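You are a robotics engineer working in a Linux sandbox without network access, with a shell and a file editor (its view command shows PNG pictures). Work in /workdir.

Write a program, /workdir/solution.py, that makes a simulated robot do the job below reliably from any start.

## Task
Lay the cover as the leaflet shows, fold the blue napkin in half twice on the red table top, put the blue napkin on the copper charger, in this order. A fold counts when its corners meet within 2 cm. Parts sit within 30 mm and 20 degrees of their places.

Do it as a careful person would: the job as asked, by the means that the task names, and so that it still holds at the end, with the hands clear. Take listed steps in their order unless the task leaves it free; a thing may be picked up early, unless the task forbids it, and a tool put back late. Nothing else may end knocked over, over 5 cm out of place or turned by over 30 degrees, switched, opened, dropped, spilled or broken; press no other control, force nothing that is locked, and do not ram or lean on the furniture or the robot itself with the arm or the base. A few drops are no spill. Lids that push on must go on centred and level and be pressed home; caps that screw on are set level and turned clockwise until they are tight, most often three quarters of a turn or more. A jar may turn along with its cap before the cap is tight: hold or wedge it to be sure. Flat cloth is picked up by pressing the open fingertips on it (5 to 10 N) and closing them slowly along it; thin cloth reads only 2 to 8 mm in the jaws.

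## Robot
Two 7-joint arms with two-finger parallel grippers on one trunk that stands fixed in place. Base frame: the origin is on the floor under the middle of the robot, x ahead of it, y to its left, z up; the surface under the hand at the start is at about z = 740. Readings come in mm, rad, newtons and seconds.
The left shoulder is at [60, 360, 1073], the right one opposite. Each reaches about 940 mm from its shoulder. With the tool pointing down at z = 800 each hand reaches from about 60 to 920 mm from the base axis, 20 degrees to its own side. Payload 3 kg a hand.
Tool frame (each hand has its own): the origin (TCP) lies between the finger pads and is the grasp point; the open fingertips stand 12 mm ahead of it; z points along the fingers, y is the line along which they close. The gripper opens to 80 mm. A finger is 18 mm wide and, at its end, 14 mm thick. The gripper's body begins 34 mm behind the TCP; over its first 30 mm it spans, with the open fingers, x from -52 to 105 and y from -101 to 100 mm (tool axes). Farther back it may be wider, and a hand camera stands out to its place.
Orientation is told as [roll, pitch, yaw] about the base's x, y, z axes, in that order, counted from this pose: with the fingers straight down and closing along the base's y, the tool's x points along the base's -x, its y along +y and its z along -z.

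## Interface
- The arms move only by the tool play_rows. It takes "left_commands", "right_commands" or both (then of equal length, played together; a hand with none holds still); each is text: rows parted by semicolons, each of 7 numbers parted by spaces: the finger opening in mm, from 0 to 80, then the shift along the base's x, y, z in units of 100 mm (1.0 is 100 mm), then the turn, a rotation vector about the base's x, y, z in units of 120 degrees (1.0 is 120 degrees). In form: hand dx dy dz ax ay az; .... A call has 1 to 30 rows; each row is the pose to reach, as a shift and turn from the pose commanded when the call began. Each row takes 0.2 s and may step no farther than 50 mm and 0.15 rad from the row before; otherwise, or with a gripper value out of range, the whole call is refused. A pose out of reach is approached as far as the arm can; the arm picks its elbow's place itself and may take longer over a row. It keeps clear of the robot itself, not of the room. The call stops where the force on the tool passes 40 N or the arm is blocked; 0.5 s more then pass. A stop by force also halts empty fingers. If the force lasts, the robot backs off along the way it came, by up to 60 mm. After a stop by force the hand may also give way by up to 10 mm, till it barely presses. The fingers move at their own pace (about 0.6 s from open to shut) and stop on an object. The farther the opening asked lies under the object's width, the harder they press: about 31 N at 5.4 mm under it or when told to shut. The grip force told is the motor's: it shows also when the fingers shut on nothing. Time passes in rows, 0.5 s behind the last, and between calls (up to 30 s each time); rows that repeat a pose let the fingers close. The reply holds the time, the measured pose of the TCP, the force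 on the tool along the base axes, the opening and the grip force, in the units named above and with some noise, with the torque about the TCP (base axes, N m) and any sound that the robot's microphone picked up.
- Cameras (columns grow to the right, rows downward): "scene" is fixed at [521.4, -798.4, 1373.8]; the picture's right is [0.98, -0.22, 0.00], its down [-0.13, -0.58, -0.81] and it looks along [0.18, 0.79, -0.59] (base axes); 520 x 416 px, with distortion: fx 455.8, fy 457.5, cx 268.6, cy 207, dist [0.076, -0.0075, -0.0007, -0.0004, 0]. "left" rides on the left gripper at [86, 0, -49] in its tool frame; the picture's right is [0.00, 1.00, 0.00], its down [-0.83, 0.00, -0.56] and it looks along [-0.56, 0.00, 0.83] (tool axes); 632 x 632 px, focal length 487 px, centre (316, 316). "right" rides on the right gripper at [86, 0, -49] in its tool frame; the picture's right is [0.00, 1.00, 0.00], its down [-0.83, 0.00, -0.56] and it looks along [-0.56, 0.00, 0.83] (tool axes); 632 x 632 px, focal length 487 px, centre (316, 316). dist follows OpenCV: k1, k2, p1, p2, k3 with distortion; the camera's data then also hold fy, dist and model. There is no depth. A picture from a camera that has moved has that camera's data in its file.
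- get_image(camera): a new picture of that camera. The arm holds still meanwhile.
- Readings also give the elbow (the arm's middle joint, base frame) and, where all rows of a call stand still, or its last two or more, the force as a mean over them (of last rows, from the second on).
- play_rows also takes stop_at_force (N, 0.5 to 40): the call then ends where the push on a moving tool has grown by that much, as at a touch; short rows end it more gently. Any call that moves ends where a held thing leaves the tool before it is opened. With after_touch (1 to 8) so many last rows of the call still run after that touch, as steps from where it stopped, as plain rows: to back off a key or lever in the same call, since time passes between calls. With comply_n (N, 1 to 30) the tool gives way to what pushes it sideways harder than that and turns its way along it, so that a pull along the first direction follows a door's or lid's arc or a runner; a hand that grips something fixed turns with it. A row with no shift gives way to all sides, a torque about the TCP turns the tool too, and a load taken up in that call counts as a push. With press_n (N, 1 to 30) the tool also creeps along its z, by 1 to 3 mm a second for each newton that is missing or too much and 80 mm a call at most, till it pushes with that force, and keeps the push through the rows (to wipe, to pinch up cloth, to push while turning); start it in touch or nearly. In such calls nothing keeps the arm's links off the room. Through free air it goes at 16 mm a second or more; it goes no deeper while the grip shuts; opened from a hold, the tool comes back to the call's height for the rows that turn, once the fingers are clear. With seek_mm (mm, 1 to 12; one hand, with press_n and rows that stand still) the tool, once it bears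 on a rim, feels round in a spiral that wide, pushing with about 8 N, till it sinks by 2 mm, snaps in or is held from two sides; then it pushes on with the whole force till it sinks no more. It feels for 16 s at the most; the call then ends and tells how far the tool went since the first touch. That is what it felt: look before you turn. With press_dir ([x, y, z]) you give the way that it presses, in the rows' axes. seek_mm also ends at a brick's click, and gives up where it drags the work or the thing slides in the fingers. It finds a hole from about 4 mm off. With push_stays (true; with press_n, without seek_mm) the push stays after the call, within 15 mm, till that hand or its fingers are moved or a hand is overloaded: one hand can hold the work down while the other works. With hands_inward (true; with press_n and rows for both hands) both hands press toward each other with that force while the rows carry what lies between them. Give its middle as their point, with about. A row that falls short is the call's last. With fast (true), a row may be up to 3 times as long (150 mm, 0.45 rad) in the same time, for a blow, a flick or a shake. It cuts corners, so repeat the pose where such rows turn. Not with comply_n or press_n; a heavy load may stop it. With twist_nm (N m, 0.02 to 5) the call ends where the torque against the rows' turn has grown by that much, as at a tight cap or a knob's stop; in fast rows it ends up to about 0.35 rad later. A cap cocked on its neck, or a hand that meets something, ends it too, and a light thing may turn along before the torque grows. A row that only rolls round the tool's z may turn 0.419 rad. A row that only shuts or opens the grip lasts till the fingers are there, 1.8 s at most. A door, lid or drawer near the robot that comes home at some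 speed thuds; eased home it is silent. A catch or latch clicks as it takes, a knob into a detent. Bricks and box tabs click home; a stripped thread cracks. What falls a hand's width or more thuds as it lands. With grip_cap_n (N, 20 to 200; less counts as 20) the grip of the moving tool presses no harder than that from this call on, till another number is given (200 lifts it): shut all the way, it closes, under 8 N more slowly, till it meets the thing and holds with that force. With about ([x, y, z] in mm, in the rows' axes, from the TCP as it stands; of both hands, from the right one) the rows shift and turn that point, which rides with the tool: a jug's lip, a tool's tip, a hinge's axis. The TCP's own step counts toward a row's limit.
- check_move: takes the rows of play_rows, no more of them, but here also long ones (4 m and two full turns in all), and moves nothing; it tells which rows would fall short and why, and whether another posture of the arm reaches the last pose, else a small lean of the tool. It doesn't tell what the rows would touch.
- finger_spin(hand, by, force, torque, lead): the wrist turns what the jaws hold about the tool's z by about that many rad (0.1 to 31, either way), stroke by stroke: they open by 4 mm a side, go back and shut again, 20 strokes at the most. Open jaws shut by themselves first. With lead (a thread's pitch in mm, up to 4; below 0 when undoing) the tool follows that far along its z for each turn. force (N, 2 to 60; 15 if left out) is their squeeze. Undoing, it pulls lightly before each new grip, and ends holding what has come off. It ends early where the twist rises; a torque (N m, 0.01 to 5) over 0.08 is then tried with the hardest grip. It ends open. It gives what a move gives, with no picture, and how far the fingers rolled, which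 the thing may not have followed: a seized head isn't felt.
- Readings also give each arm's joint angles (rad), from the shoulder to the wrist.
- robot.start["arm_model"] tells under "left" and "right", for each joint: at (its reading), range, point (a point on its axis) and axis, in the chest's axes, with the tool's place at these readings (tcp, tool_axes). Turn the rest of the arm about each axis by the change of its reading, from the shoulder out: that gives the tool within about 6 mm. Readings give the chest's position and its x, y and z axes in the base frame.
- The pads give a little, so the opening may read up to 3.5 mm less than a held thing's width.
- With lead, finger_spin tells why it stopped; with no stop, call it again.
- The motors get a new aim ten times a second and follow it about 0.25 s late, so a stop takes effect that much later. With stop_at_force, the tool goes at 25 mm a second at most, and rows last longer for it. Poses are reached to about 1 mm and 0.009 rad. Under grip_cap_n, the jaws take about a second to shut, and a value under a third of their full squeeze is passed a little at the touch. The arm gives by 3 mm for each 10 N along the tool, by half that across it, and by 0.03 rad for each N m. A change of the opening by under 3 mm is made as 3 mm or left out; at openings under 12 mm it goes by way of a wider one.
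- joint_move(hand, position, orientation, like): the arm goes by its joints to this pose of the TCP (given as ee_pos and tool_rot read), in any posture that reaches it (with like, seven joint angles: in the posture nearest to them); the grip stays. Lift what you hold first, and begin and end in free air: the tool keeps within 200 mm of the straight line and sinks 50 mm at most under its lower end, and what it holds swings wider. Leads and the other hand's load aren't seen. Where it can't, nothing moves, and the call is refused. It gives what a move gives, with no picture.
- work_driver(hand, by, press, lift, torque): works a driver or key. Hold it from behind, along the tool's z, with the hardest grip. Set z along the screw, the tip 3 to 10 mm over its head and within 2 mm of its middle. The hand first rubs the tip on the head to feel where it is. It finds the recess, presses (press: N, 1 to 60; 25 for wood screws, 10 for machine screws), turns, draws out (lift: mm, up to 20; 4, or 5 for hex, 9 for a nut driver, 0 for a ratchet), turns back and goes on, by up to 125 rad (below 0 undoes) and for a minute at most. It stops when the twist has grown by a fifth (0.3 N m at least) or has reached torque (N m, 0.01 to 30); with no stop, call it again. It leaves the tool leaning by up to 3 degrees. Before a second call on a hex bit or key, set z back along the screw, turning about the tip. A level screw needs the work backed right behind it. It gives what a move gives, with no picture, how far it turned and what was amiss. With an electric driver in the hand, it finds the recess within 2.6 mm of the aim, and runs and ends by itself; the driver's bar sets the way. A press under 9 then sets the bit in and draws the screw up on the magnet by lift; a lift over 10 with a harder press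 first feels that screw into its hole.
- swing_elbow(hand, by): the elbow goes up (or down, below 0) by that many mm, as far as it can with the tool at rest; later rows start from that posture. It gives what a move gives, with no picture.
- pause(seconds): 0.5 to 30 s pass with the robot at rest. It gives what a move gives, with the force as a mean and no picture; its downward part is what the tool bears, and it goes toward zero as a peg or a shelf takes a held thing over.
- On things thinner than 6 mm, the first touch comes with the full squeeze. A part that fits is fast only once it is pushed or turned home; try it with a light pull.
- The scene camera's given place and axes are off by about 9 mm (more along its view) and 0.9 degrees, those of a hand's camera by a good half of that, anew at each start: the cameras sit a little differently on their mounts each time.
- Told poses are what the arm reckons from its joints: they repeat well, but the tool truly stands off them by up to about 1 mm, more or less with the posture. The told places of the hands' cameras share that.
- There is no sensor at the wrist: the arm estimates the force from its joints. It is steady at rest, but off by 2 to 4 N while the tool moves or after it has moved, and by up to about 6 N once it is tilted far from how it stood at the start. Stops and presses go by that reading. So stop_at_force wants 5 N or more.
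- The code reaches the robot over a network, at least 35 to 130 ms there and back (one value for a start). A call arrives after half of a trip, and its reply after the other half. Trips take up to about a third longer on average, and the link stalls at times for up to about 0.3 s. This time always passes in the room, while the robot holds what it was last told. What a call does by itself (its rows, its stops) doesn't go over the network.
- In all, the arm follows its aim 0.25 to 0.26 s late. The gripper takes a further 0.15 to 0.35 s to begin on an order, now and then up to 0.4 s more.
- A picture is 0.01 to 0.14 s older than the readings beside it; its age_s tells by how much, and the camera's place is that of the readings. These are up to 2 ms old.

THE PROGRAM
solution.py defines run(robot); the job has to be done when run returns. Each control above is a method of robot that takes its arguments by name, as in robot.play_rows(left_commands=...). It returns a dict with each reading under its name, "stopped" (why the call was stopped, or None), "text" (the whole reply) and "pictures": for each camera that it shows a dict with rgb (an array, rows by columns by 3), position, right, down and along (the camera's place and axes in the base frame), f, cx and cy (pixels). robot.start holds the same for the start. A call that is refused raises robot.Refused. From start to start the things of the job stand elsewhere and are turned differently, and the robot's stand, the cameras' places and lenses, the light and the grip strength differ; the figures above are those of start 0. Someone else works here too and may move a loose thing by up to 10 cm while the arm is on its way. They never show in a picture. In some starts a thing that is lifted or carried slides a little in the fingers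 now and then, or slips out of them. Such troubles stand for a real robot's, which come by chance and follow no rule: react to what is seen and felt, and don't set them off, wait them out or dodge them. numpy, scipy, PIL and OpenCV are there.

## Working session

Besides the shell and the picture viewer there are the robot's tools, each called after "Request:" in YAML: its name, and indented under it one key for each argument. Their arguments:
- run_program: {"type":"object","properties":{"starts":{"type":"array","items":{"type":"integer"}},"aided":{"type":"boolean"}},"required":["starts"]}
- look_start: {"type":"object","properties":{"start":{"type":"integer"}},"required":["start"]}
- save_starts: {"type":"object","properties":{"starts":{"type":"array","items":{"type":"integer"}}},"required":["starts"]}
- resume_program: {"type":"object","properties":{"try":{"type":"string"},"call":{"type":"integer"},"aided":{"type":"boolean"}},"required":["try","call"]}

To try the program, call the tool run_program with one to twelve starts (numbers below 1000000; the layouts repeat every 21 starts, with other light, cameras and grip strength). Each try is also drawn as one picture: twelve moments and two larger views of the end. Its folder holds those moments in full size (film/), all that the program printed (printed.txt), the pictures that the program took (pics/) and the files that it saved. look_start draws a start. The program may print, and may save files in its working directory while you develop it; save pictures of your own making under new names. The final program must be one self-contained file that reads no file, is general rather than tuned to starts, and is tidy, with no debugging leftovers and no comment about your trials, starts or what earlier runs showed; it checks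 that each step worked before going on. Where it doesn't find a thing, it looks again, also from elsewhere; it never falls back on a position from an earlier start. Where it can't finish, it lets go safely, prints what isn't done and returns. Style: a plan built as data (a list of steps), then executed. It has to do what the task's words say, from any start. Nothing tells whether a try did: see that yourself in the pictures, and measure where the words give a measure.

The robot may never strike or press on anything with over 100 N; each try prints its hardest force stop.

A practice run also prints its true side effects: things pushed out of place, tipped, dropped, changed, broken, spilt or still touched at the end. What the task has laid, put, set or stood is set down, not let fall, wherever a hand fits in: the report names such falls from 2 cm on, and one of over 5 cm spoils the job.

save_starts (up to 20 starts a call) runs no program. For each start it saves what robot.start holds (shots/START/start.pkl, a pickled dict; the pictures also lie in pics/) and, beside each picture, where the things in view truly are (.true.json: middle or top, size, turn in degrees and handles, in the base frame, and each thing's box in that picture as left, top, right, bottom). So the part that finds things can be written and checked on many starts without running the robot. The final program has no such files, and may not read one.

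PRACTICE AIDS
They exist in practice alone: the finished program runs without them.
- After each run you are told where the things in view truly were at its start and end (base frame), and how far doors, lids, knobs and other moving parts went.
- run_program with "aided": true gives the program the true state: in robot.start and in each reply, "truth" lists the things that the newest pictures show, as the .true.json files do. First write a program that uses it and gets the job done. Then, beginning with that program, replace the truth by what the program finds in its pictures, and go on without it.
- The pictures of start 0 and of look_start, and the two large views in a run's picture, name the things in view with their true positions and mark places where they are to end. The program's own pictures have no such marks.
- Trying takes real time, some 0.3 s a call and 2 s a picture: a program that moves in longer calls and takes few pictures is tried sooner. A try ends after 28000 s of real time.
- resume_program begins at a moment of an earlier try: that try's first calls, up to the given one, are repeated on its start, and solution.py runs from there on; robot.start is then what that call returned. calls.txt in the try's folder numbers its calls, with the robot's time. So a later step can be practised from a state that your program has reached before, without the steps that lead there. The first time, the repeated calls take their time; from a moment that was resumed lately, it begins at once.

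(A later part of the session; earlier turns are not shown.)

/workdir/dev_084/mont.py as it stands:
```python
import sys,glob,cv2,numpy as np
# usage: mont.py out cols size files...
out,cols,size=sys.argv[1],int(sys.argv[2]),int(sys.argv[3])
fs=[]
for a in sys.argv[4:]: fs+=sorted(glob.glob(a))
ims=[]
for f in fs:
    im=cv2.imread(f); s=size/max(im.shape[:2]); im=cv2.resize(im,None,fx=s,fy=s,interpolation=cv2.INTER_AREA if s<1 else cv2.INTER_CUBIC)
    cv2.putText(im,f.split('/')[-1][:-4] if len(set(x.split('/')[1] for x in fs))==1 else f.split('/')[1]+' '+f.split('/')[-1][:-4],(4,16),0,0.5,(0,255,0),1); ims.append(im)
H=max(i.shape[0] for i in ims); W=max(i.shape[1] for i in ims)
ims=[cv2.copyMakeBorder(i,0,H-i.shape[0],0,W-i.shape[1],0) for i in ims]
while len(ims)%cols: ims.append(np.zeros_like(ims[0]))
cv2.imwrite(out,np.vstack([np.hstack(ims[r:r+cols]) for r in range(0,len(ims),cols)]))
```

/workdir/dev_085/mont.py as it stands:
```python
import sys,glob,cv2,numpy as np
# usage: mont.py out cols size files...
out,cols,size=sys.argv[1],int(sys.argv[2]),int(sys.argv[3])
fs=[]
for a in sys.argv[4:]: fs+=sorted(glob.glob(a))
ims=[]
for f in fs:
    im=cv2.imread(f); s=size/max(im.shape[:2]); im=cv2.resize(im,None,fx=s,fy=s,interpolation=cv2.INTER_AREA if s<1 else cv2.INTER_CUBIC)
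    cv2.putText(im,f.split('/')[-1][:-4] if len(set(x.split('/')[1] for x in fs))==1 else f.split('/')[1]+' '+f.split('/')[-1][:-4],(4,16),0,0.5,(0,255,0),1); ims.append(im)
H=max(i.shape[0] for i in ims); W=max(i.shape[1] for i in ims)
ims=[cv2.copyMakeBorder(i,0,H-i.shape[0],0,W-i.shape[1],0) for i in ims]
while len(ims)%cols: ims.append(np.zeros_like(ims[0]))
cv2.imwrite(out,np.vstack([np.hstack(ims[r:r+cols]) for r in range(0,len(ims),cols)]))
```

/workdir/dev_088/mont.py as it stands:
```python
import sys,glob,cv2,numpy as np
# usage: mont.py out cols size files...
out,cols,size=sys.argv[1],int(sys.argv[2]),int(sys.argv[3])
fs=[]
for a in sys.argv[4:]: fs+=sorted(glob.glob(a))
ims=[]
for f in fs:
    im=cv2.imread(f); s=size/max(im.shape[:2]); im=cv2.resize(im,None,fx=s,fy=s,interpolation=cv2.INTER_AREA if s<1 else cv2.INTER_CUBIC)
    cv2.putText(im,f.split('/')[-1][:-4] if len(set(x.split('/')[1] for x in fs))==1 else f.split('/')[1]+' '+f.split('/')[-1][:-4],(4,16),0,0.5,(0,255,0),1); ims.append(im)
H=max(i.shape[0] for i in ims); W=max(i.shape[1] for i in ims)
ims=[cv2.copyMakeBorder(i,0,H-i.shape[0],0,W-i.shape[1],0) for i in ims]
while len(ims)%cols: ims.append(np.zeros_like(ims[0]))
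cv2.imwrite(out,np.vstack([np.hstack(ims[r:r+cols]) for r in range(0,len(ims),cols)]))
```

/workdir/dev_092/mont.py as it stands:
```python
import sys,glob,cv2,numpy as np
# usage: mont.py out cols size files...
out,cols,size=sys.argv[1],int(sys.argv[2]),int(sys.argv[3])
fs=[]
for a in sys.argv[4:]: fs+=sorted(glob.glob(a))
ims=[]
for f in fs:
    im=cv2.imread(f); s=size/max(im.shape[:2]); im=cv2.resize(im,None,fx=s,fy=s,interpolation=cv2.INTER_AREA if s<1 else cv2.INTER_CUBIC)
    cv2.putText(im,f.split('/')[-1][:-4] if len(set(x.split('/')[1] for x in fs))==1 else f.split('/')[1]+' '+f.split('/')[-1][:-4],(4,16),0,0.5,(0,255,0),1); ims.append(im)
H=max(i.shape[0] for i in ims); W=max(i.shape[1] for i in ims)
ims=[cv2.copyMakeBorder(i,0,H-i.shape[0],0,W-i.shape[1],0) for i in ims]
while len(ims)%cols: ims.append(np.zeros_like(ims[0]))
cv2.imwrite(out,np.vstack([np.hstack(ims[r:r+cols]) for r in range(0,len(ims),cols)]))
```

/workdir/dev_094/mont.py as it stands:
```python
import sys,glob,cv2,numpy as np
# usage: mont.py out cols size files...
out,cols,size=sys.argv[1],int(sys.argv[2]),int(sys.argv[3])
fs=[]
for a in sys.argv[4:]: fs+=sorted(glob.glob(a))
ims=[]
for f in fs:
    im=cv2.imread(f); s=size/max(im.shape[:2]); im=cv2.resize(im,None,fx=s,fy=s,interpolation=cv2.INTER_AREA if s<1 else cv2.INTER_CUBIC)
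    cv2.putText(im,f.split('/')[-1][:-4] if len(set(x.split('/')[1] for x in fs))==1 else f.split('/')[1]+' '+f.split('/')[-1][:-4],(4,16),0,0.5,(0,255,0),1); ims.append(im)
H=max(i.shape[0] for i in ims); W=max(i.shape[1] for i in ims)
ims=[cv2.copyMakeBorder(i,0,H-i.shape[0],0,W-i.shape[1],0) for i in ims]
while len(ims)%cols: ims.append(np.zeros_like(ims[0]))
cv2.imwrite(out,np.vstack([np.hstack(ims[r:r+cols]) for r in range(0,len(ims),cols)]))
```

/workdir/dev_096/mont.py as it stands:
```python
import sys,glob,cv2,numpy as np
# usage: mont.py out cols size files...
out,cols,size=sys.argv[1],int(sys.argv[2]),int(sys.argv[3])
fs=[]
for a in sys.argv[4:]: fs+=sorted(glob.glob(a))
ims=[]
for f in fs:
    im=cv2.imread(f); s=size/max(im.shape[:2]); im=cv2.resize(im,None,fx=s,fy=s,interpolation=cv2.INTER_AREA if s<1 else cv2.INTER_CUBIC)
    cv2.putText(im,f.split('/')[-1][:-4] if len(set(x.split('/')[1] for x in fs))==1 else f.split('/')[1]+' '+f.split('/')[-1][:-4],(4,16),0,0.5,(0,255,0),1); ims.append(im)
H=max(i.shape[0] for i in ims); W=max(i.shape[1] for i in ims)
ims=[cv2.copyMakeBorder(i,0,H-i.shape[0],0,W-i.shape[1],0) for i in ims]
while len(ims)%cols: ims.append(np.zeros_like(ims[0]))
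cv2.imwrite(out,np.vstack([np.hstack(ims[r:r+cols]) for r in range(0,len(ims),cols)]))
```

Request:
run_program:
  starts: [10534,10537,10538,10539,10540,10521,10522,10523,10524,10531,10529,10536]
  aided: true

```text
start 10534: the program ran to its end; ended at 414 s after 203 calls; force stops 0; side effects: none; picture: runs/098_start10534/film.png
truly, at the start (base frame, mm): dessert fork middle [850.0, 287.0, 746.0], turned -96.0 degrees; dessert spoon middle [761.0, 247.0, 747.0], turned -101.0 degrees; blue shot glass middle [680.0, 106.0, 774.0], turned -60.0 degrees; pink favour box middle [670.0, -462.0, 761.0], turned -80.0 degrees; gold tea light middle [842.0, -21.0, 755.0], turned -86.0 degrees; blue napkin middle [588.0, 220.0, 758.0], its own corners [[619.0, 305.0, 742.0], [673.0, 174.0, 741.0], [638.0, 104.0, 741.0], [505.0, 228.0, 741.0]], 29% lying open; red table top top [810.0, 0.0, 740.0], turned -90.0 degrees; cover charger top [650.0, -170.0, 745.0], turned -90.0 degrees; copper charger middle [650.0, -170.0, 747.0], turned -90.0 degrees
truly, at the end (base frame, mm): dessert fork middle [627.0, 13.0, 746.0], turned -1.0 degrees; dessert spoon middle [629.0, -364.0, 747.0], turned 0.0 degrees; blue shot glass middle [796.0, -310.0, 774.0], turned -89.0 degrees; pink favour box middle [806.0, -39.0, 761.0], turned -90.0 degrees; gold tea light middle [842.0, -170.0, 755.0], turned -100.0 degrees; blue napkin middle [589.0, 220.0, 757.0], its own corners [[619.0, 305.0, 742.0], [674.0, 176.0, 741.0], [638.0, 104.0, 741.0], [505.0, 228.0, 741.0]], 29% lying open; red table top top [810.0, 0.0, 740.0], turned -90.0 degrees; cover charger top [650.0, -170.0, 745.0], turned -90.0 degrees; copper charger middle [650.0, -170.0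, 747.0], turned -90.0 degrees
DONE []

start 10537: the program ran to its end; ended at 302 s after 146 calls; force stops 0; side effects: none; picture: runs/098_start10537/film.png
truly, at the start (base frame, mm): dessert fork middle [818.0, 240.0, 746.0], turned -72.0 degrees; dessert spoon middle [730.0, 326.0, 747.0], turned -83.0 degrees; blue shot glass middle [734.0, 144.0, 774.0], turned -102.0 degrees; pink favour box middle [872.0, -389.0, 761.0], turned -56.0 degrees; gold tea light middle [762.0, 44.0, 755.0], turned -114.0 degrees; blue napkin middle [588.0, 220.0, 758.0], its own corners [[619.0, 304.0, 742.0], [673.0, 174.0, 741.0], [638.0, 104.0, 741.0], [505.0, 228.0, 741.0]], 29% lying open; red table top top [810.0, 0.0, 740.0], turned -90.0 degrees; cover charger top [650.0, -170.0, 745.0], turned -90.0 degrees; copper charger middle [650.0, -170.0, 747.0], turned -90.0 degrees
truly, at the end (base frame, mm): dessert fork middle [628.0, 14.0, 746.0], turned 0.0 degrees; dessert spoon middle [628.0, -362.0, 747.0], turned 0.0 degrees; blue shot glass middle [798.0, -311.0, 774.0], turned -117.0 degrees; pink favour box middle [807.0, -41.0, 761.0], turned 0.0 degrees; gold tea light middle [843.0, -170.0, 755.0], turned -84.0 degrees; blue napkin middle [588.0, 220.0, 758.0], its own corners [[619.0, 304.0, 742.0], [673.0, 174.0, 741.0], [638.0, 104.0, 741.0], [505.0, 228.0, 741.0]], 29% lying open; red table top top [810.0, 0.0, 740.0], turned -90.0 degrees; cover charger top [650.0, -170.0, 745.0], turned -90.0 degrees; copper charger middle [650.0, -170.0, 747.0], turned -90.0 degrees
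DONE []

start 10538: the program ran to its end; ended at 818 s after 383 calls; force stops 0; side effects: none; picture: runs/098_start10538/film.png
truly, at the start (base frame, mm): dessert fork middle [882.0, 181.0, 746.0], turned -104.0 degrees; dessert spoon middle [756.0, 204.0, 747.0], turned -93.0 degrees; blue shot glass middle [702.0, 33.0, 774.0], turned -123.0 degrees; pink favour box middle [802.0, -474.0, 761.0], turned -84.0 degrees; gold tea light middle [785.0, -49.0, 755.0], turned -119.0 degrees; blue napkin middle [588.0, 120.0, 758.0], its own corners [[619.0, 205.0, 742.0], [673.0, 74.0, 741.0], [638.0, 4.0, 741.0], [505.0, 128.0, 741.0]], 29% lying open; red table top top [810.0, -100.0, 740.0], turned -90.0 degrees; cover charger top [650.0, -270.0, 745.0], turned -90.0 degrees; copper charger middle [650.0, -270.0, 747.0], turned -90.0 degrees
truly, at the end (base frame, mm): dessert fork middle [629.0, -85.0, 746.0], turned 0.0 degrees; dessert spoon middle [628.0, -456.0, 747.0], turned 1.0 degrees; blue shot glass middle [801.0, -412.0, 774.0], turned -141.0 degrees; blue napkin middle [588.0, 120.0, 758.0], its own corners [[619.0, 205.0, 742.0], [673.0, 74.0, 741.0], [638.0, 4.0, 741.0], [505.0, 128.0, 741.0]], 29% lying open; cover charger top [644.0, -258.0, 745.0], turned -90.0 degrees
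UNDONE ['4@497 the favour box is not to be seen', '4@656 the favour box is not to be seen', '4@818 the favour box is not to be seen']

start 10539: the program ran to its end; ended at 382 s after 184 calls; force stops 0; side effects: none; picture: runs/098_start10539/film.png
truly, at the start (base frame, mm): dessert fork middle [851.0, 292.0, 746.0], turned -96.0 degrees; dessert spoon middle [746.0, 280.0, 747.0], turned -112.0 degrees; blue shot glass middle [709.0, 80.0, 774.0], turned -62.0 degrees; pink favour box middle [845.0, -295.0, 761.0], turned -75.0 degrees; gold tea light middle [864.0, -77.0, 755.0], turned -85.0 degrees; blue napkin middle [588.0, 220.0, 758.0], its own corners [[619.0, 305.0, 742.0], [673.0, 174.0, 741.0], [638.0, 104.0, 741.0], [505.0, 228.0, 741.0]], 29% lying open; red table top top [810.0, 0.0, 740.0], turned -90.0 degrees; cover charger top [650.0, -170.0, 745.0], turned -90.0 degrees; copper charger middle [650.0, -170.0, 747.0], turned -90.0 degrees
truly, at the end (base frame, mm): dessert fork middle [627.0, 12.0, 746.0], turned 0.0 degrees; dessert spoon middle [628.0, -360.0, 747.0], turned 0.0 degrees; blue shot glass middle [798.0, -311.0, 774.0], turned -92.0 degrees; pink favour box middle [807.0, -42.0, 761.0], turned -90.0 degrees; gold tea light middle [842.0, -171.0, 755.0], turned 155.0 degrees; blue napkin middle [588.0, 220.0, 758.0], its own corners [[619.0, 305.0, 742.0], [673.0, 174.0, 741.0], [638.0, 104.0, 741.0], [505.0, 228.0, 741.0]], 29% lying open; red table top top [810.0, 0.0, 740.0], turned -90.0 degrees; cover charger top [650.0, -170.0, 745.0], turned -90.0 degrees; copper charger middle [650.0, -170.0, 747.0], turned -90.0 degrees
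DONE []

start 10540: the program ran to its end; ended at 375 s after 177 calls; force stops 0; side effects: none; picture: runs/098_start10540/film.png
truly, at the start (base frame, mm): dessert fork middle [845.0, 333.0, 746.0], turned -72.0 degrees; dessert spoon middle [725.0, 281.0, 747.0], turned -84.0 degrees; blue shot glass middle [820.0, 122.0, 774.0], turned -116.0 degrees; pink favour box middle [777.0, -384.0, 761.0], turned -53.0 degrees; gold tea light middle [701.0, 106.0, 755.0], turned -86.0 degrees; blue napkin middle [588.0, 220.0, 758.0], its own corners [[619.0, 304.0, 742.0], [673.0, 174.0, 741.0], [638.0, 104.0, 741.0], [505.0, 228.0, 741.0]], 29% lying open; red table top top [810.0, 0.0, 740.0], turned -90.0 degrees; cover charger top [650.0, -170.0, 745.0], turned -90.0 degrees; copper charger middle [650.0, -170.0, 747.0], turned -90.0 degrees; leaflet middle [968.0, -25.0, 873.0], turned -90.0 degrees
truly, at the end (base frame, mm): dessert fork middle [631.0, 14.0, 746.0], turned 0.0 degrees; dessert spoon middle [627.0, -362.0, 747.0], turned -1.0 degrees; blue shot glass middle [796.0, -310.0, 774.0], turned -176.0 degrees; pink favour box middle [805.0, -40.0, 761.0], turned -91.0 degrees; gold tea light middle [842.0, -170.0, 755.0], turned -116.0 degrees; blue napkin middle [588.0, 219.0, 758.0], its own corners [[628.0, 306.0, 742.0], [673.0, 174.0, 741.0], [638.0, 104.0, 741.0], [505.0, 228.0, 741.0]], 29% lying open; red table top top [810.0, 0.0, 740.0], turned -90.0 degrees; cover charger top [650.0, -170.0, 745.0], turned -90.0 degrees; copper charger middle [650.0, -170.0, 747.0], turned -90.0 degrees
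DONE []

start 10521: the program ran to its end; ended at 321 s after 154 calls; force stops 0; side effects: none; picture: runs/098_start10521/film.png
truly, at the start (base frame, mm): dessert fork middle [831.0, 276.0, 746.0], turned -92.0 degrees; dessert spoon middle [764.0, 339.0, 747.0], turned -94.0 degrees; blue shot glass middle [736.0, 137.0, 774.0], turned -62.0 degrees; pink favour box middle [856.0, -436.0, 761.0], turned -82.0 degrees; gold tea light middle [813.0, 104.0, 755.0], turned -95.0 degrees; blue napkin middle [588.0, 220.0, 758.0], its own corners [[619.0, 305.0, 742.0], [673.0, 174.0, 741.0], [638.0, 104.0, 741.0], [505.0, 228.0, 741.0]], 29% lying open; red table top top [810.0, 0.0, 740.0], turned -90.0 degrees; cover charger top [650.0, -170.0, 745.0], turned -90.0 degrees; copper charger middle [650.0, -170.0, 747.0], turned -90.0 degrees
truly, at the end (base frame, mm): dessert fork middle [632.0, 13.0, 746.0], turned 0.0 degrees; dessert spoon middle [627.0, -363.0, 747.0], turned -1.0 degrees; blue shot glass middle [798.0, -313.0, 774.0], turned -78.0 degrees; pink favour box middle [807.0, -44.0, 761.0], turned -92.0 degrees; gold tea light middle [844.0, -174.0, 755.0], turned 175.0 degrees; blue napkin middle [588.0, 220.0, 758.0], its own corners [[619.0, 305.0, 742.0], [673.0, 174.0, 741.0], [638.0, 104.0, 741.0], [505.0, 228.0, 741.0]], 29% lying open; red table top top [810.0, 0.0, 740.0], turned -90.0 degrees; cover charger top [650.0, -170.0, 745.0], turned -90.0 degrees; copper charger middle [650.0, -170.0, 747.0], turned -90.0 degrees
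DONE []

start 10522: the program ran to its end; ended at 325 s after 154 calls; force stops 0; side effects: none; picture: runs/098_start10522/film.png
truly, at the start (base frame, mm): dessert fork middle [843.0, 246.0, 746.0], turned -92.0 degrees; dessert spoon middle [742.0, 292.0, 747.0], turned -111.0 degrees; blue shot glass middle [712.0, 145.0, 774.0], turned -82.0 degrees; pink favour box middle [890.0, -281.0, 761.0], turned -88.0 degrees; gold tea light middle [766.0, 45.0, 755.0], turned -119.0 degrees; blue napkin middle [588.0, 220.0, 758.0], its own corners [[619.0, 304.0, 742.0], [673.0, 174.0, 741.0], [638.0, 104.0, 741.0], [505.0, 228.0, 741.0]], 29% lying open; red table top top [810.0, 0.0, 740.0], turned -90.0 degrees; cover charger top [650.0, -170.0, 745.0], turned -90.0 degrees; copper charger middle [650.0, -170.0, 747.0], turned -90.0 degrees
truly, at the end (base frame, mm): dessert fork middle [630.0, 13.0, 746.0], turned 0.0 degrees; dessert spoon middle [628.0, -362.0, 747.0], turned 0.0 degrees; blue shot glass middle [798.0, -310.0, 774.0], turned -81.0 degrees; pink favour box middle [806.0, -41.0, 761.0], turned -90.0 degrees; gold tea light middle [843.0, -171.0, 755.0], turned -149.0 degrees; blue napkin middle [588.0, 220.0, 758.0], its own corners [[619.0, 304.0, 742.0], [673.0, 174.0, 741.0], [638.0, 104.0, 741.0], [505.0, 228.0, 741.0]], 29% lying open; red table top top [810.0, 0.0, 740.0], turned -90.0 degrees; cover charger top [650.0, -170.0, 745.0], turned -90.0 degrees; copper charger middle [650.0, -170.0, 747.0], turned -90.0 degrees
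DONE []

start 10523: the program ran to its end; ended at 387 s after 185 calls; force stops 0; side effects: none; picture: runs/098_start10523/film.png
truly, at the start (base frame, mm): dessert fork middle [859.0, 298.0, 746.0], turned -75.0 degrees; dessert spoon middle [742.0, 292.0, 747.0], turned -87.0 degrees; blue shot glass middle [748.0, 29.0, 774.0], turned -87.0 degrees; pink favour box middle [903.0, -400.0, 761.0], turned -60.0 degrees; gold tea light middle [810.0, 65.0, 755.0], turned -94.0 degrees; blue napkin middle [588.0, 220.0, 758.0], its own corners [[619.0, 304.0, 742.0], [673.0, 174.0, 741.0], [638.0, 104.0, 741.0], [505.0, 228.0, 741.0]], 29% lying open; red table top top [810.0, 0.0, 740.0], turned -90.0 degrees; cover charger top [650.0, -170.0, 745.0], turned -90.0 degrees; copper charger middle [650.0, -170.0, 747.0], turned -90.0 degrees
truly, at the end (base frame, mm): dessert fork middle [628.0, 13.0, 746.0], turned 0.0 degrees; dessert spoon middle [627.0, -362.0, 747.0], turned -1.0 degrees; blue shot glass middle [798.0, -310.0, 774.0], turned -103.0 degrees; pink favour box middle [805.0, -42.0, 761.0], turned -90.0 degrees; gold tea light middle [840.0, -172.0, 755.0], turned 92.0 degrees; blue napkin middle [588.0, 219.0, 758.0], its own corners [[625.0, 306.0, 742.0], [673.0, 174.0, 741.0], [638.0, 104.0, 741.0], [505.0, 228.0, 741.0]], 29% lying open; red table top top [810.0, 0.0, 740.0], turned -90.0 degrees; cover charger top [650.0, -170.0, 745.0], turned -90.0 degrees; copper charger middle [650.0, -170.0, 747.0], turned -90.0 degrees
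DONE []

start 10524: the program ran to its end; ended at 353 s after 169 calls; force stops 0; side effects: none; picture: runs/098_start10524/film.png
truly, at the start (base frame, mm): dessert fork middle [827.0, 272.0, 746.0], turned -92.0 degrees; dessert spoon middle [762.0, 301.0, 747.0], turned -85.0 degrees; blue shot glass middle [733.0, 30.0, 774.0], turned -76.0 degrees; pink favour box middle [939.0, -376.0, 761.0], turned -44.0 degrees; gold tea light middle [699.0, 106.0, 755.0], turned -110.0 degrees; blue napkin middle [588.0, 220.0, 758.0], its own corners [[619.0, 304.0, 742.0], [673.0, 174.0, 741.0], [638.0, 104.0, 741.0], [505.0, 228.0, 741.0]], 29% lying open; red table top top [810.0, 0.0, 740.0], turned -90.0 degrees; cover charger top [650.0, -170.0, 745.0], turned -90.0 degrees; copper charger middle [650.0, -170.0, 747.0], turned -90.0 degrees
truly, at the end (base frame, mm): dessert fork middle [629.0, 14.0, 746.0], turned 0.0 degrees; dessert spoon middle [627.0, -359.0, 747.0], turned 0.0 degrees; blue shot glass middle [798.0, -312.0, 774.0], turned -76.0 degrees; pink favour box middle [805.0, -47.0, 761.0], turned -4.0 degrees; gold tea light middle [845.0, -171.0, 755.0], turned -145.0 degrees; blue napkin middle [588.0, 219.0, 757.0], its own corners [[623.0, 306.0, 742.0], [673.0, 174.0, 741.0], [638.0, 104.0, 741.0], [505.0, 228.0, 741.0]], 29% lying open; red table top top [810.0, 0.0, 740.0], turned -90.0 degrees; cover charger top [650.0, -170.0, 745.0], turned -90.0 degrees; copper charger middle [650.0, -170.0, 747.0], turned -90.0 degrees
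DONE []

start 10531: the program ran to its end; ended at 353 s after 157 calls; force stops 0; side effects: none; picture: runs/098_start10531/film.png
truly, at the start (base frame, mm): dessert fork middle [872.0, 289.0, 746.0], turned -83.0 degrees; dessert spoon middle [760.0, 275.0, 747.0], turned -99.0 degrees; blue shot glass middle [713.0, 51.0, 774.0], turned -63.0 degrees; pink favour box middle [866.0, -407.0, 761.0], turned -70.0 degrees; gold tea light middle [797.0, 51.0, 755.0], turned -92.0 degrees; blue napkin middle [588.0, 220.0, 758.0], its own corners [[619.0, 304.0, 742.0], [673.0, 174.0, 741.0], [638.0, 104.0, 741.0], [505.0, 228.0, 741.0]], 29% lying open; red table top top [810.0, 0.0, 740.0], turned -90.0 degrees; cover charger top [650.0, -170.0, 745.0], turned -90.0 degrees; copper charger middle [650.0, -170.0, 747.0], turned -90.0 degrees; leaflet middle [1000.0, -81.0, 873.0], turned -99.0 degrees
truly, at the end (base frame, mm): dessert fork middle [627.0, 14.0, 746.0], turned 0.0 degrees; dessert spoon middle [761.0, 274.0, 747.0], turned -99.0 degrees; blue shot glass middle [633.0, 68.0, 760.0], turned 98.0 degrees; pink favour box middle [866.0, -407.0, 761.0], turned -70.0 degrees; gold tea light middle [797.0, 51.0, 755.0], turned -92.0 degrees; blue napkin middle [588.0, 220.0, 758.0], its own corners [[619.0, 304.0, 742.0], [673.0, 174.0, 741.0], [638.0, 104.0, 741.0], [505.0, 228.0, 741.0]], 29% lying open; red table top top [810.0, 0.0, 740.0], turned -90.0 degrees; cover charger top [650.0, -170.0, 745.0], turned -90.0 degrees; copper charger middle [650.0, -170.0, 747.0], turned -90.0 degrees; leaflet middle [1000.0, -81.0, 873.0], turned -99.0 degrees
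UNDONE ['1@260 the glass lies on its side where no hand can stand it up', '1@306 the glass lies on its side where no hand can stand it up', '1@353 the glass lies on its side where no hand can stand it up']

start 10529: the program ran to its end; ended at 394 s after 185 calls; force stops 0; side effects: none; picture: runs/098_start10529/film.png
truly, at the start (base frame, mm): dessert fork middle [826.0, 331.0, 746.0], turned -89.0 degrees; dessert spoon middle [746.0, 268.0, 747.0], turned -106.0 degrees; blue shot glass middle [713.0, 27.0, 774.0], turned -128.0 degrees; pink favour box middle [733.0, -426.0, 761.0], turned -62.0 degrees; gold tea light middle [781.0, 112.0, 755.0], turned -70.0 degrees; blue napkin middle [588.0, 220.0, 758.0], its own corners [[619.0, 304.0, 742.0], [673.0, 174.0, 741.0], [638.0, 104.0, 741.0], [505.0, 228.0, 741.0]], 29% lying open; red table top top [810.0, 0.0, 740.0], turned -90.0 degrees; cover charger top [650.0, -170.0, 745.0], turned -90.0 degrees; copper charger middle [650.0, -170.0, 747.0], turned -90.0 degrees; leaflet middle [1016.0, -13.0, 873.0], turned -88.0 degrees
truly, at the end (base frame, mm): dessert fork middle [631.0, 13.0, 746.0], turned 0.0 degrees; dessert spoon middle [627.0, -361.0, 747.0], turned 0.0 degrees; blue shot glass middle [798.0, -310.0, 774.0], turned -144.0 degrees; pink favour box middle [809.0, -41.0, 761.0], turned -180.0 degrees; gold tea light middle [843.0, -171.0, 755.0], turned -103.0 degrees; blue napkin middle [588.0, 219.0, 757.0], its own corners [[625.0, 306.0, 742.0], [673.0, 174.0, 741.0], [638.0, 104.0, 741.0], [505.0, 228.0, 741.0]], 29% lying open; red table top top [810.0, 0.0, 740.0], turned -90.0 degrees; cover charger top [650.0, -170.0, 745.0], turned -90.0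 degrees; copper charger middle [650.0, -170.0, 747.0], turned -90.0 degrees
DONE ['1@133 no way to bring the fork to its place']

start 10536: the program ran to its end; ended at 352 s after 156 calls; force stops 0; side effects: none; picture: runs/098_start10536/film.png
truly, at the start (base frame, mm): dessert fork middle [820.0, 270.0, 746.0], turned -93.0 degrees; dessert spoon middle [899.0, 374.0, 747.0], turned -91.0 degrees; blue shot glass middle [742.0, 152.0, 774.0], turned -56.0 degrees; pink favour box middle [687.0, -308.0, 761.0], turned -95.0 degrees; gold tea light middle [821.0, 135.0, 755.0], turned -104.0 degrees; blue napkin middle [588.0, 320.0, 758.0], its own corners [[619.0, 404.0, 742.0], [673.0, 274.0, 741.0], [638.0, 204.0, 741.0], [505.0, 328.0, 741.0]], 29% lying open; red table top top [810.0, 100.0, 740.0], turned -90.0 degrees; cover charger top [650.0, -70.0, 745.0], turned -90.0 degrees; copper charger middle [650.0, -70.0, 747.0], turned -90.0 degrees
truly, at the end (base frame, mm): dessert fork middle [627.0, 114.0, 746.0], turned 0.0 degrees; dessert spoon middle [633.0, -263.0, 747.0], turned 0.0 degrees; blue shot glass middle [798.0, -211.0, 774.0], turned -87.0 degrees; pink favour box middle [810.0, 58.0, 761.0], turned 0.0 degrees; gold tea light middle [843.0, -71.0, 755.0], turned 166.0 degrees; blue napkin middle [588.0, 320.0, 758.0], its own corners [[619.0, 404.0, 742.0], [673.0, 274.0, 741.0], [638.0, 204.0, 741.0], [505.0, 328.0, 741.0]], 29% lying open; red table top top [810.0, 100.0, 740.0], turned -90.0 degrees; cover charger top [650.0, -70.0, 745.0], turned -90.0 degrees; copper charger middle [650.0, -70.0, 747.0], turned -90.0 degrees
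DONE []
```

```bash
cd /workdir; cat runs/098_start10538/log.txt; cat runs/098_start10531/log.txt; cat runs/098_start10529/log.txt | head -8; grep -h "moving the" runs/098_*/log.txt; grep -c . runs/098_start10538/q.txt; grep -n "stopped\|fell" runs/098_start10538/q.txt | cut -c1-250
```

```text
== 0 look the table over  call 0 T 0
== 1 lay the fork  call 35 T 57
  72 pull fork Spot(xy=array([882., 179.]), yaw=np.float64(-103.30620322865434)) [889, 188, 759, 0, 30, -192] [816, 204, 759, 0, 30, -192]
  102 fork left c67 [804, 196, -96]->[631, -84, 0] lift [32, 32, 32, 84, 84, 46, 30]
== 2 lay the spoon  call 62 T 125
  141 spoon left c49 [759, 203, -91]->[530, 260, 60] lift [18, 18, 18, 18, 26, 26, 18, 18, 18]
  170 spoon right c50 [532, 259, 60]->[630, -457, 0] lift [58, 58, 58, 58, 58, 46, 32, 32, 32, 32, 32, 32, 32]
== 3 lay the glass  call 95 T 203
  211 glass right c45 [704, 35, 0]->[799, -409, 0] lift [18, 52, 52, 53, 53, 53, 53, 53, 53]
== 4 lay the favour box  call 112 T 243
  251 favour box right c79 [805, -473, 6]->[810, -140, 0] lift [102, 63, 63, 50, 49, 49, 49, 49, 49]
   STOP 269.8 stopped in row 21 (right hand): the held thing left the tool; the commanded pose is now the measured one [] {'right': ([735, -382, 816, 0, -15, 70], [810, -140, 813, 0, -15, 0], [311, -503, 1226])}
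moving the favour box: the right hand did not get there (stopped in row 21 (right hand): the held thing left the tool; the commanded pose is now the measured one)
  281 favour box right c118 [746, -411, -14]->[810, -140, 0] lift [102, 50, 45, 45, 54, 54, 52]
moving the favour box: the fingers met something on the way down
  296 favour box right c118 [749, -414, -14]->[810, -140, 0] lift [102, 50, 46, 46, 54, 54, 52]
moving the favour box: the fingers met something on the way down
  313 favour box right c117 [743, -411, 0]->[810, -140, 0] lift [50, 50, 50, 52, 53, 52]
  357 favour box right c56 [796, -141, 12]->[807, -127, 0] lift [49, 18, 18, 18, 18]
lay the favour box: the favour box is not to be seen
== 4 lay the favour box  call 237 T 497
lay the favour box: the favour box is not to be seen
== 4 lay the favour box  call 310 T 656
lay the favour box: the favour box is not to be seen
== 0 look the table over  call 0 T 0
== 1 lay the fork  call 39 T 60
  76 fork left c138 [872, 284, -83]->[629, 13, 0] lift [18, 32, 32, 46, 84, 86, 86]
moving the fork: something is in the way at its place
  111 pull fork Spot(xy=array([883., 285.]), yaw=np.float64(-83.3905232151161)) [889, 294, 758, 0, 20, -185] [814, 301, 758, 0, 20, -185]
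  138 fork left c103 [808, 289, -81]->[629, 13, 0] lift [32, 32, 34, 46, 86, 86, 86]
moving the fork: it is not in the fingers
  157 fork left c159 [797, 286, -71]->[629, 13, 0] lift [32, 32, 33, 72, 86, 86]
moving the fork: it is not in the fingers
  178 fork left c115 [801, 283, -83]->[629, 13, 0] lift [32, 32, 46, 84, 86, 86]
moving the fork: it is not in the fingers
  197 fork left c106 [807, 281, -79]->[629, 13, 0] lift [32, 32, 32, 46, 84, 84, 84]
lay the fork: the glass lies on its side where no hand can stand it up
== 1 lay the fork  call 123 T 260
lay the fork: the glass lies on its side where no hand can stand it up
== 1 lay the fork  call 140 T 306
lay the fork: the glass lies on its side where no hand can stand it up
== 0 look the table over  call 0 T 0
== 1 lay the fork  call 39 T 64
  75 glass right c40 [713, 27, 0]->[610, -560, 0] lift [18, 18, 53, 53, 43, 43, 53, 53, 18, 18, 18, 18]
lay the fork: no way to bring the fork to its place
== 1 lay the fork  call 70 T 133
  148 fork left c61 [828, 330, -89]->[630, 14, 0] lift [18, 32, 32, 46, 46, 46, 18]
== 2 lay the spoon  call 87 T 170
  187 spoon left c61 [749, 267, -105]->[670, 100, 30] lift [18, 18, 48, 48, 48, 48, 48]
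moving the tea light: the right hand did not get there (stopped in row 19 (right hand): the held thing left the tool; the commanded pose is now the measured one)
moving the tea light: the right hand did not get there (stopped in row 3 (right hand): the held thing left the tool; the commanded pose is now the measured one)
moving the fork: something is in the way at its place
moving the fork: it is not in the fingers
moving the fork: it is not in the fingers
moving the fork: it is not in the fingers
moving the spoon: it is not in the fingers
moving the spoon: the left hand did not get there (stopped in row 8 (left hand): the held thing left the tool; the commanded pose is now the measured one)
moving the fork: the left hand did not get there (stopped in row 2 (left hand): the held thing left the tool; the commanded pose is now the measured one)
moving the favour box: the right hand did not get there (stopped in row 21 (right hand): the held thing left the tool; the commanded pose is now the measured one)
moving the favour box: the fingers met something on the way down
moving the favour box: the fingers met something on the way down
moving the spoon: the fingers met something on the way down
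moving the fork: it is not in the fingers
249
27:47 90 ([890, 187, 759, 0, 30, -192], [-0.0, 1.3, 0.4, 1.0, -0.7, 0.4, -2.8]) ([431, -429, 1050, 0, 0, 0], [-0.4, -0.5, 0.2, 2.6, 0.1, 1.0, -0.3]) stopped in row 8 (left hand): 
36:58 121 ([632, -85, 753, 0, 0, -1], [0.7, 1.0, -0.1, 1.4, 0.1, 0.8, 0.6]) ([431, -429, 1050, 0, 0, 0], [-0.4, -0.5, 0.2, 2.6, 0.1, 1.0, -0.3]) stopped in row 7 (left hand): 
49:75 161 ([530, 260, 753, 0, 0, 60], [0.7, 0.6, -0.4, 2.4, 0.7, 0.3, 0.7]) ([431, -429, 1050, 1, 0, 0], [-0.4, -0.5, 0.2, 2.6, 0.1, 1.0, -0.3]) stopped in row 4 (left hand): 
61:91 198 ([430, 430, 1050, 0, 0, 0], [-0.1, -0.5, -0.1, 2.6, -0.1, 1.0, -0.1]) ([631, -457, 753, 0, 0, 0], [-0.5, 0.7, 0.3, 2.0, -0.4, 0.5, 0.1]) stopped in row 7 (right hand):
72:107 236 ([430, 430, 1050, 0, 0, 0], [-0.1, -0.5, -0.1, 2.6, -0.1, 1.0, -0.1]) ([799, -409, 803, 0, 0, 75], [-0.5, 1.1, 0.6, 1.3, -0.6, 1.0, -1.1]) stopped in row 10 (right hand)
73:108 238 ([430, 430, 1050, 0, 0, 0], [-0.1, -0.5, -0.1, 2.6, -0.1, 1.0, -0.1]) ([799, -409, 803, 0, 0, 75], [-0.5, 1.1, 0.6, 1.3, -0.6, 1.0, -1.1]) stopped in row 3 (right hand):
83:122 270 ([430, 430, 1050, 0, 0, 0], [-0.1, -0.5, -0.1, 2.6, -0.1, 1.0, -0.1]) ([735, -382, 816, 0, -15, 70], [-0.7, 0.9, 0.7, 1.7, -0.4, 0.7, -1.1]) stopped in row 21 (right hand)
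90:132 290 ([430, 430, 1050, 0, 0, 0], [-0.1, -0.5, -0.1, 2.6, -0.1, 1.0, -0.1]) ([746, -412, 807, 18, -15, -14], [-0.5, 0.8, 0.5, 1.9, -0.0, 0.3, -0.0]) stopped in row 8 (right hand):
96:140 303 ([430, 430, 1050, 0, 0, 0], [-0.1, -0.5, -0.1, 2.6, -0.1, 1.0, -0.1]) ([749, -414, 804, 18, -15, -14], [-0.5, 0.8, 0.5, 1.8, -0.0, 0.3, -0.0]) stopped in row 8 (right hand):
107:154 335 ([430, 430, 1050, 0, 0, 0], [-0.1, -0.5, -0.1, 2.6, -0.1, 1.0, -0.1]) ([811, -139, 767, 0, -15, 0], [0.3, 1.1, 0.0, 1.3, -0.2, 0.5, 0.4]) stopped in row 11 (right hand)
121:174 377 ([430, 430, 1050, 0, 0, 0], [-0.1, -0.5, -0.1, 2.6, -0.1, 1.0, -0.1]) ([806, -127, 764, 0, 0, 90], [0.2, 1.2, 0.3, 0.9, -0.3, 1.0, -1.2]) stopped in row 4 (right hand):
```

View /workdir/runs/098_start10538/film.png

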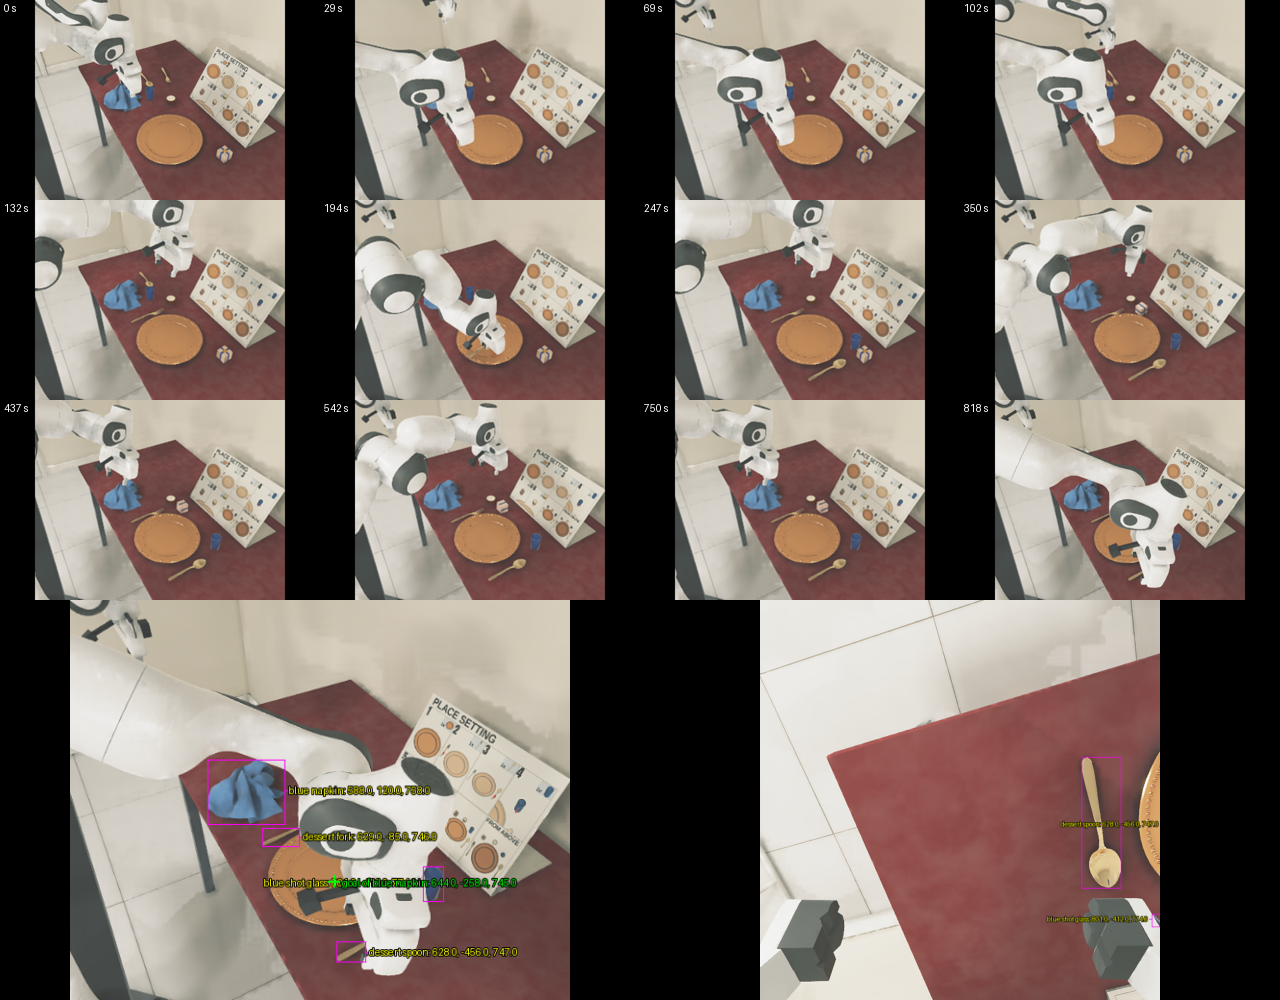

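```bash
cd /workdir; python3 dev/mont.py tmp/a.png 4 330 $(ls runs/098_start10538/pics/*.png | awk -F/ '{split($NF,a,"_"); if (a[1]>=124 && a[1]<=186) print}' | head -16)
```

```text
(no output)
```

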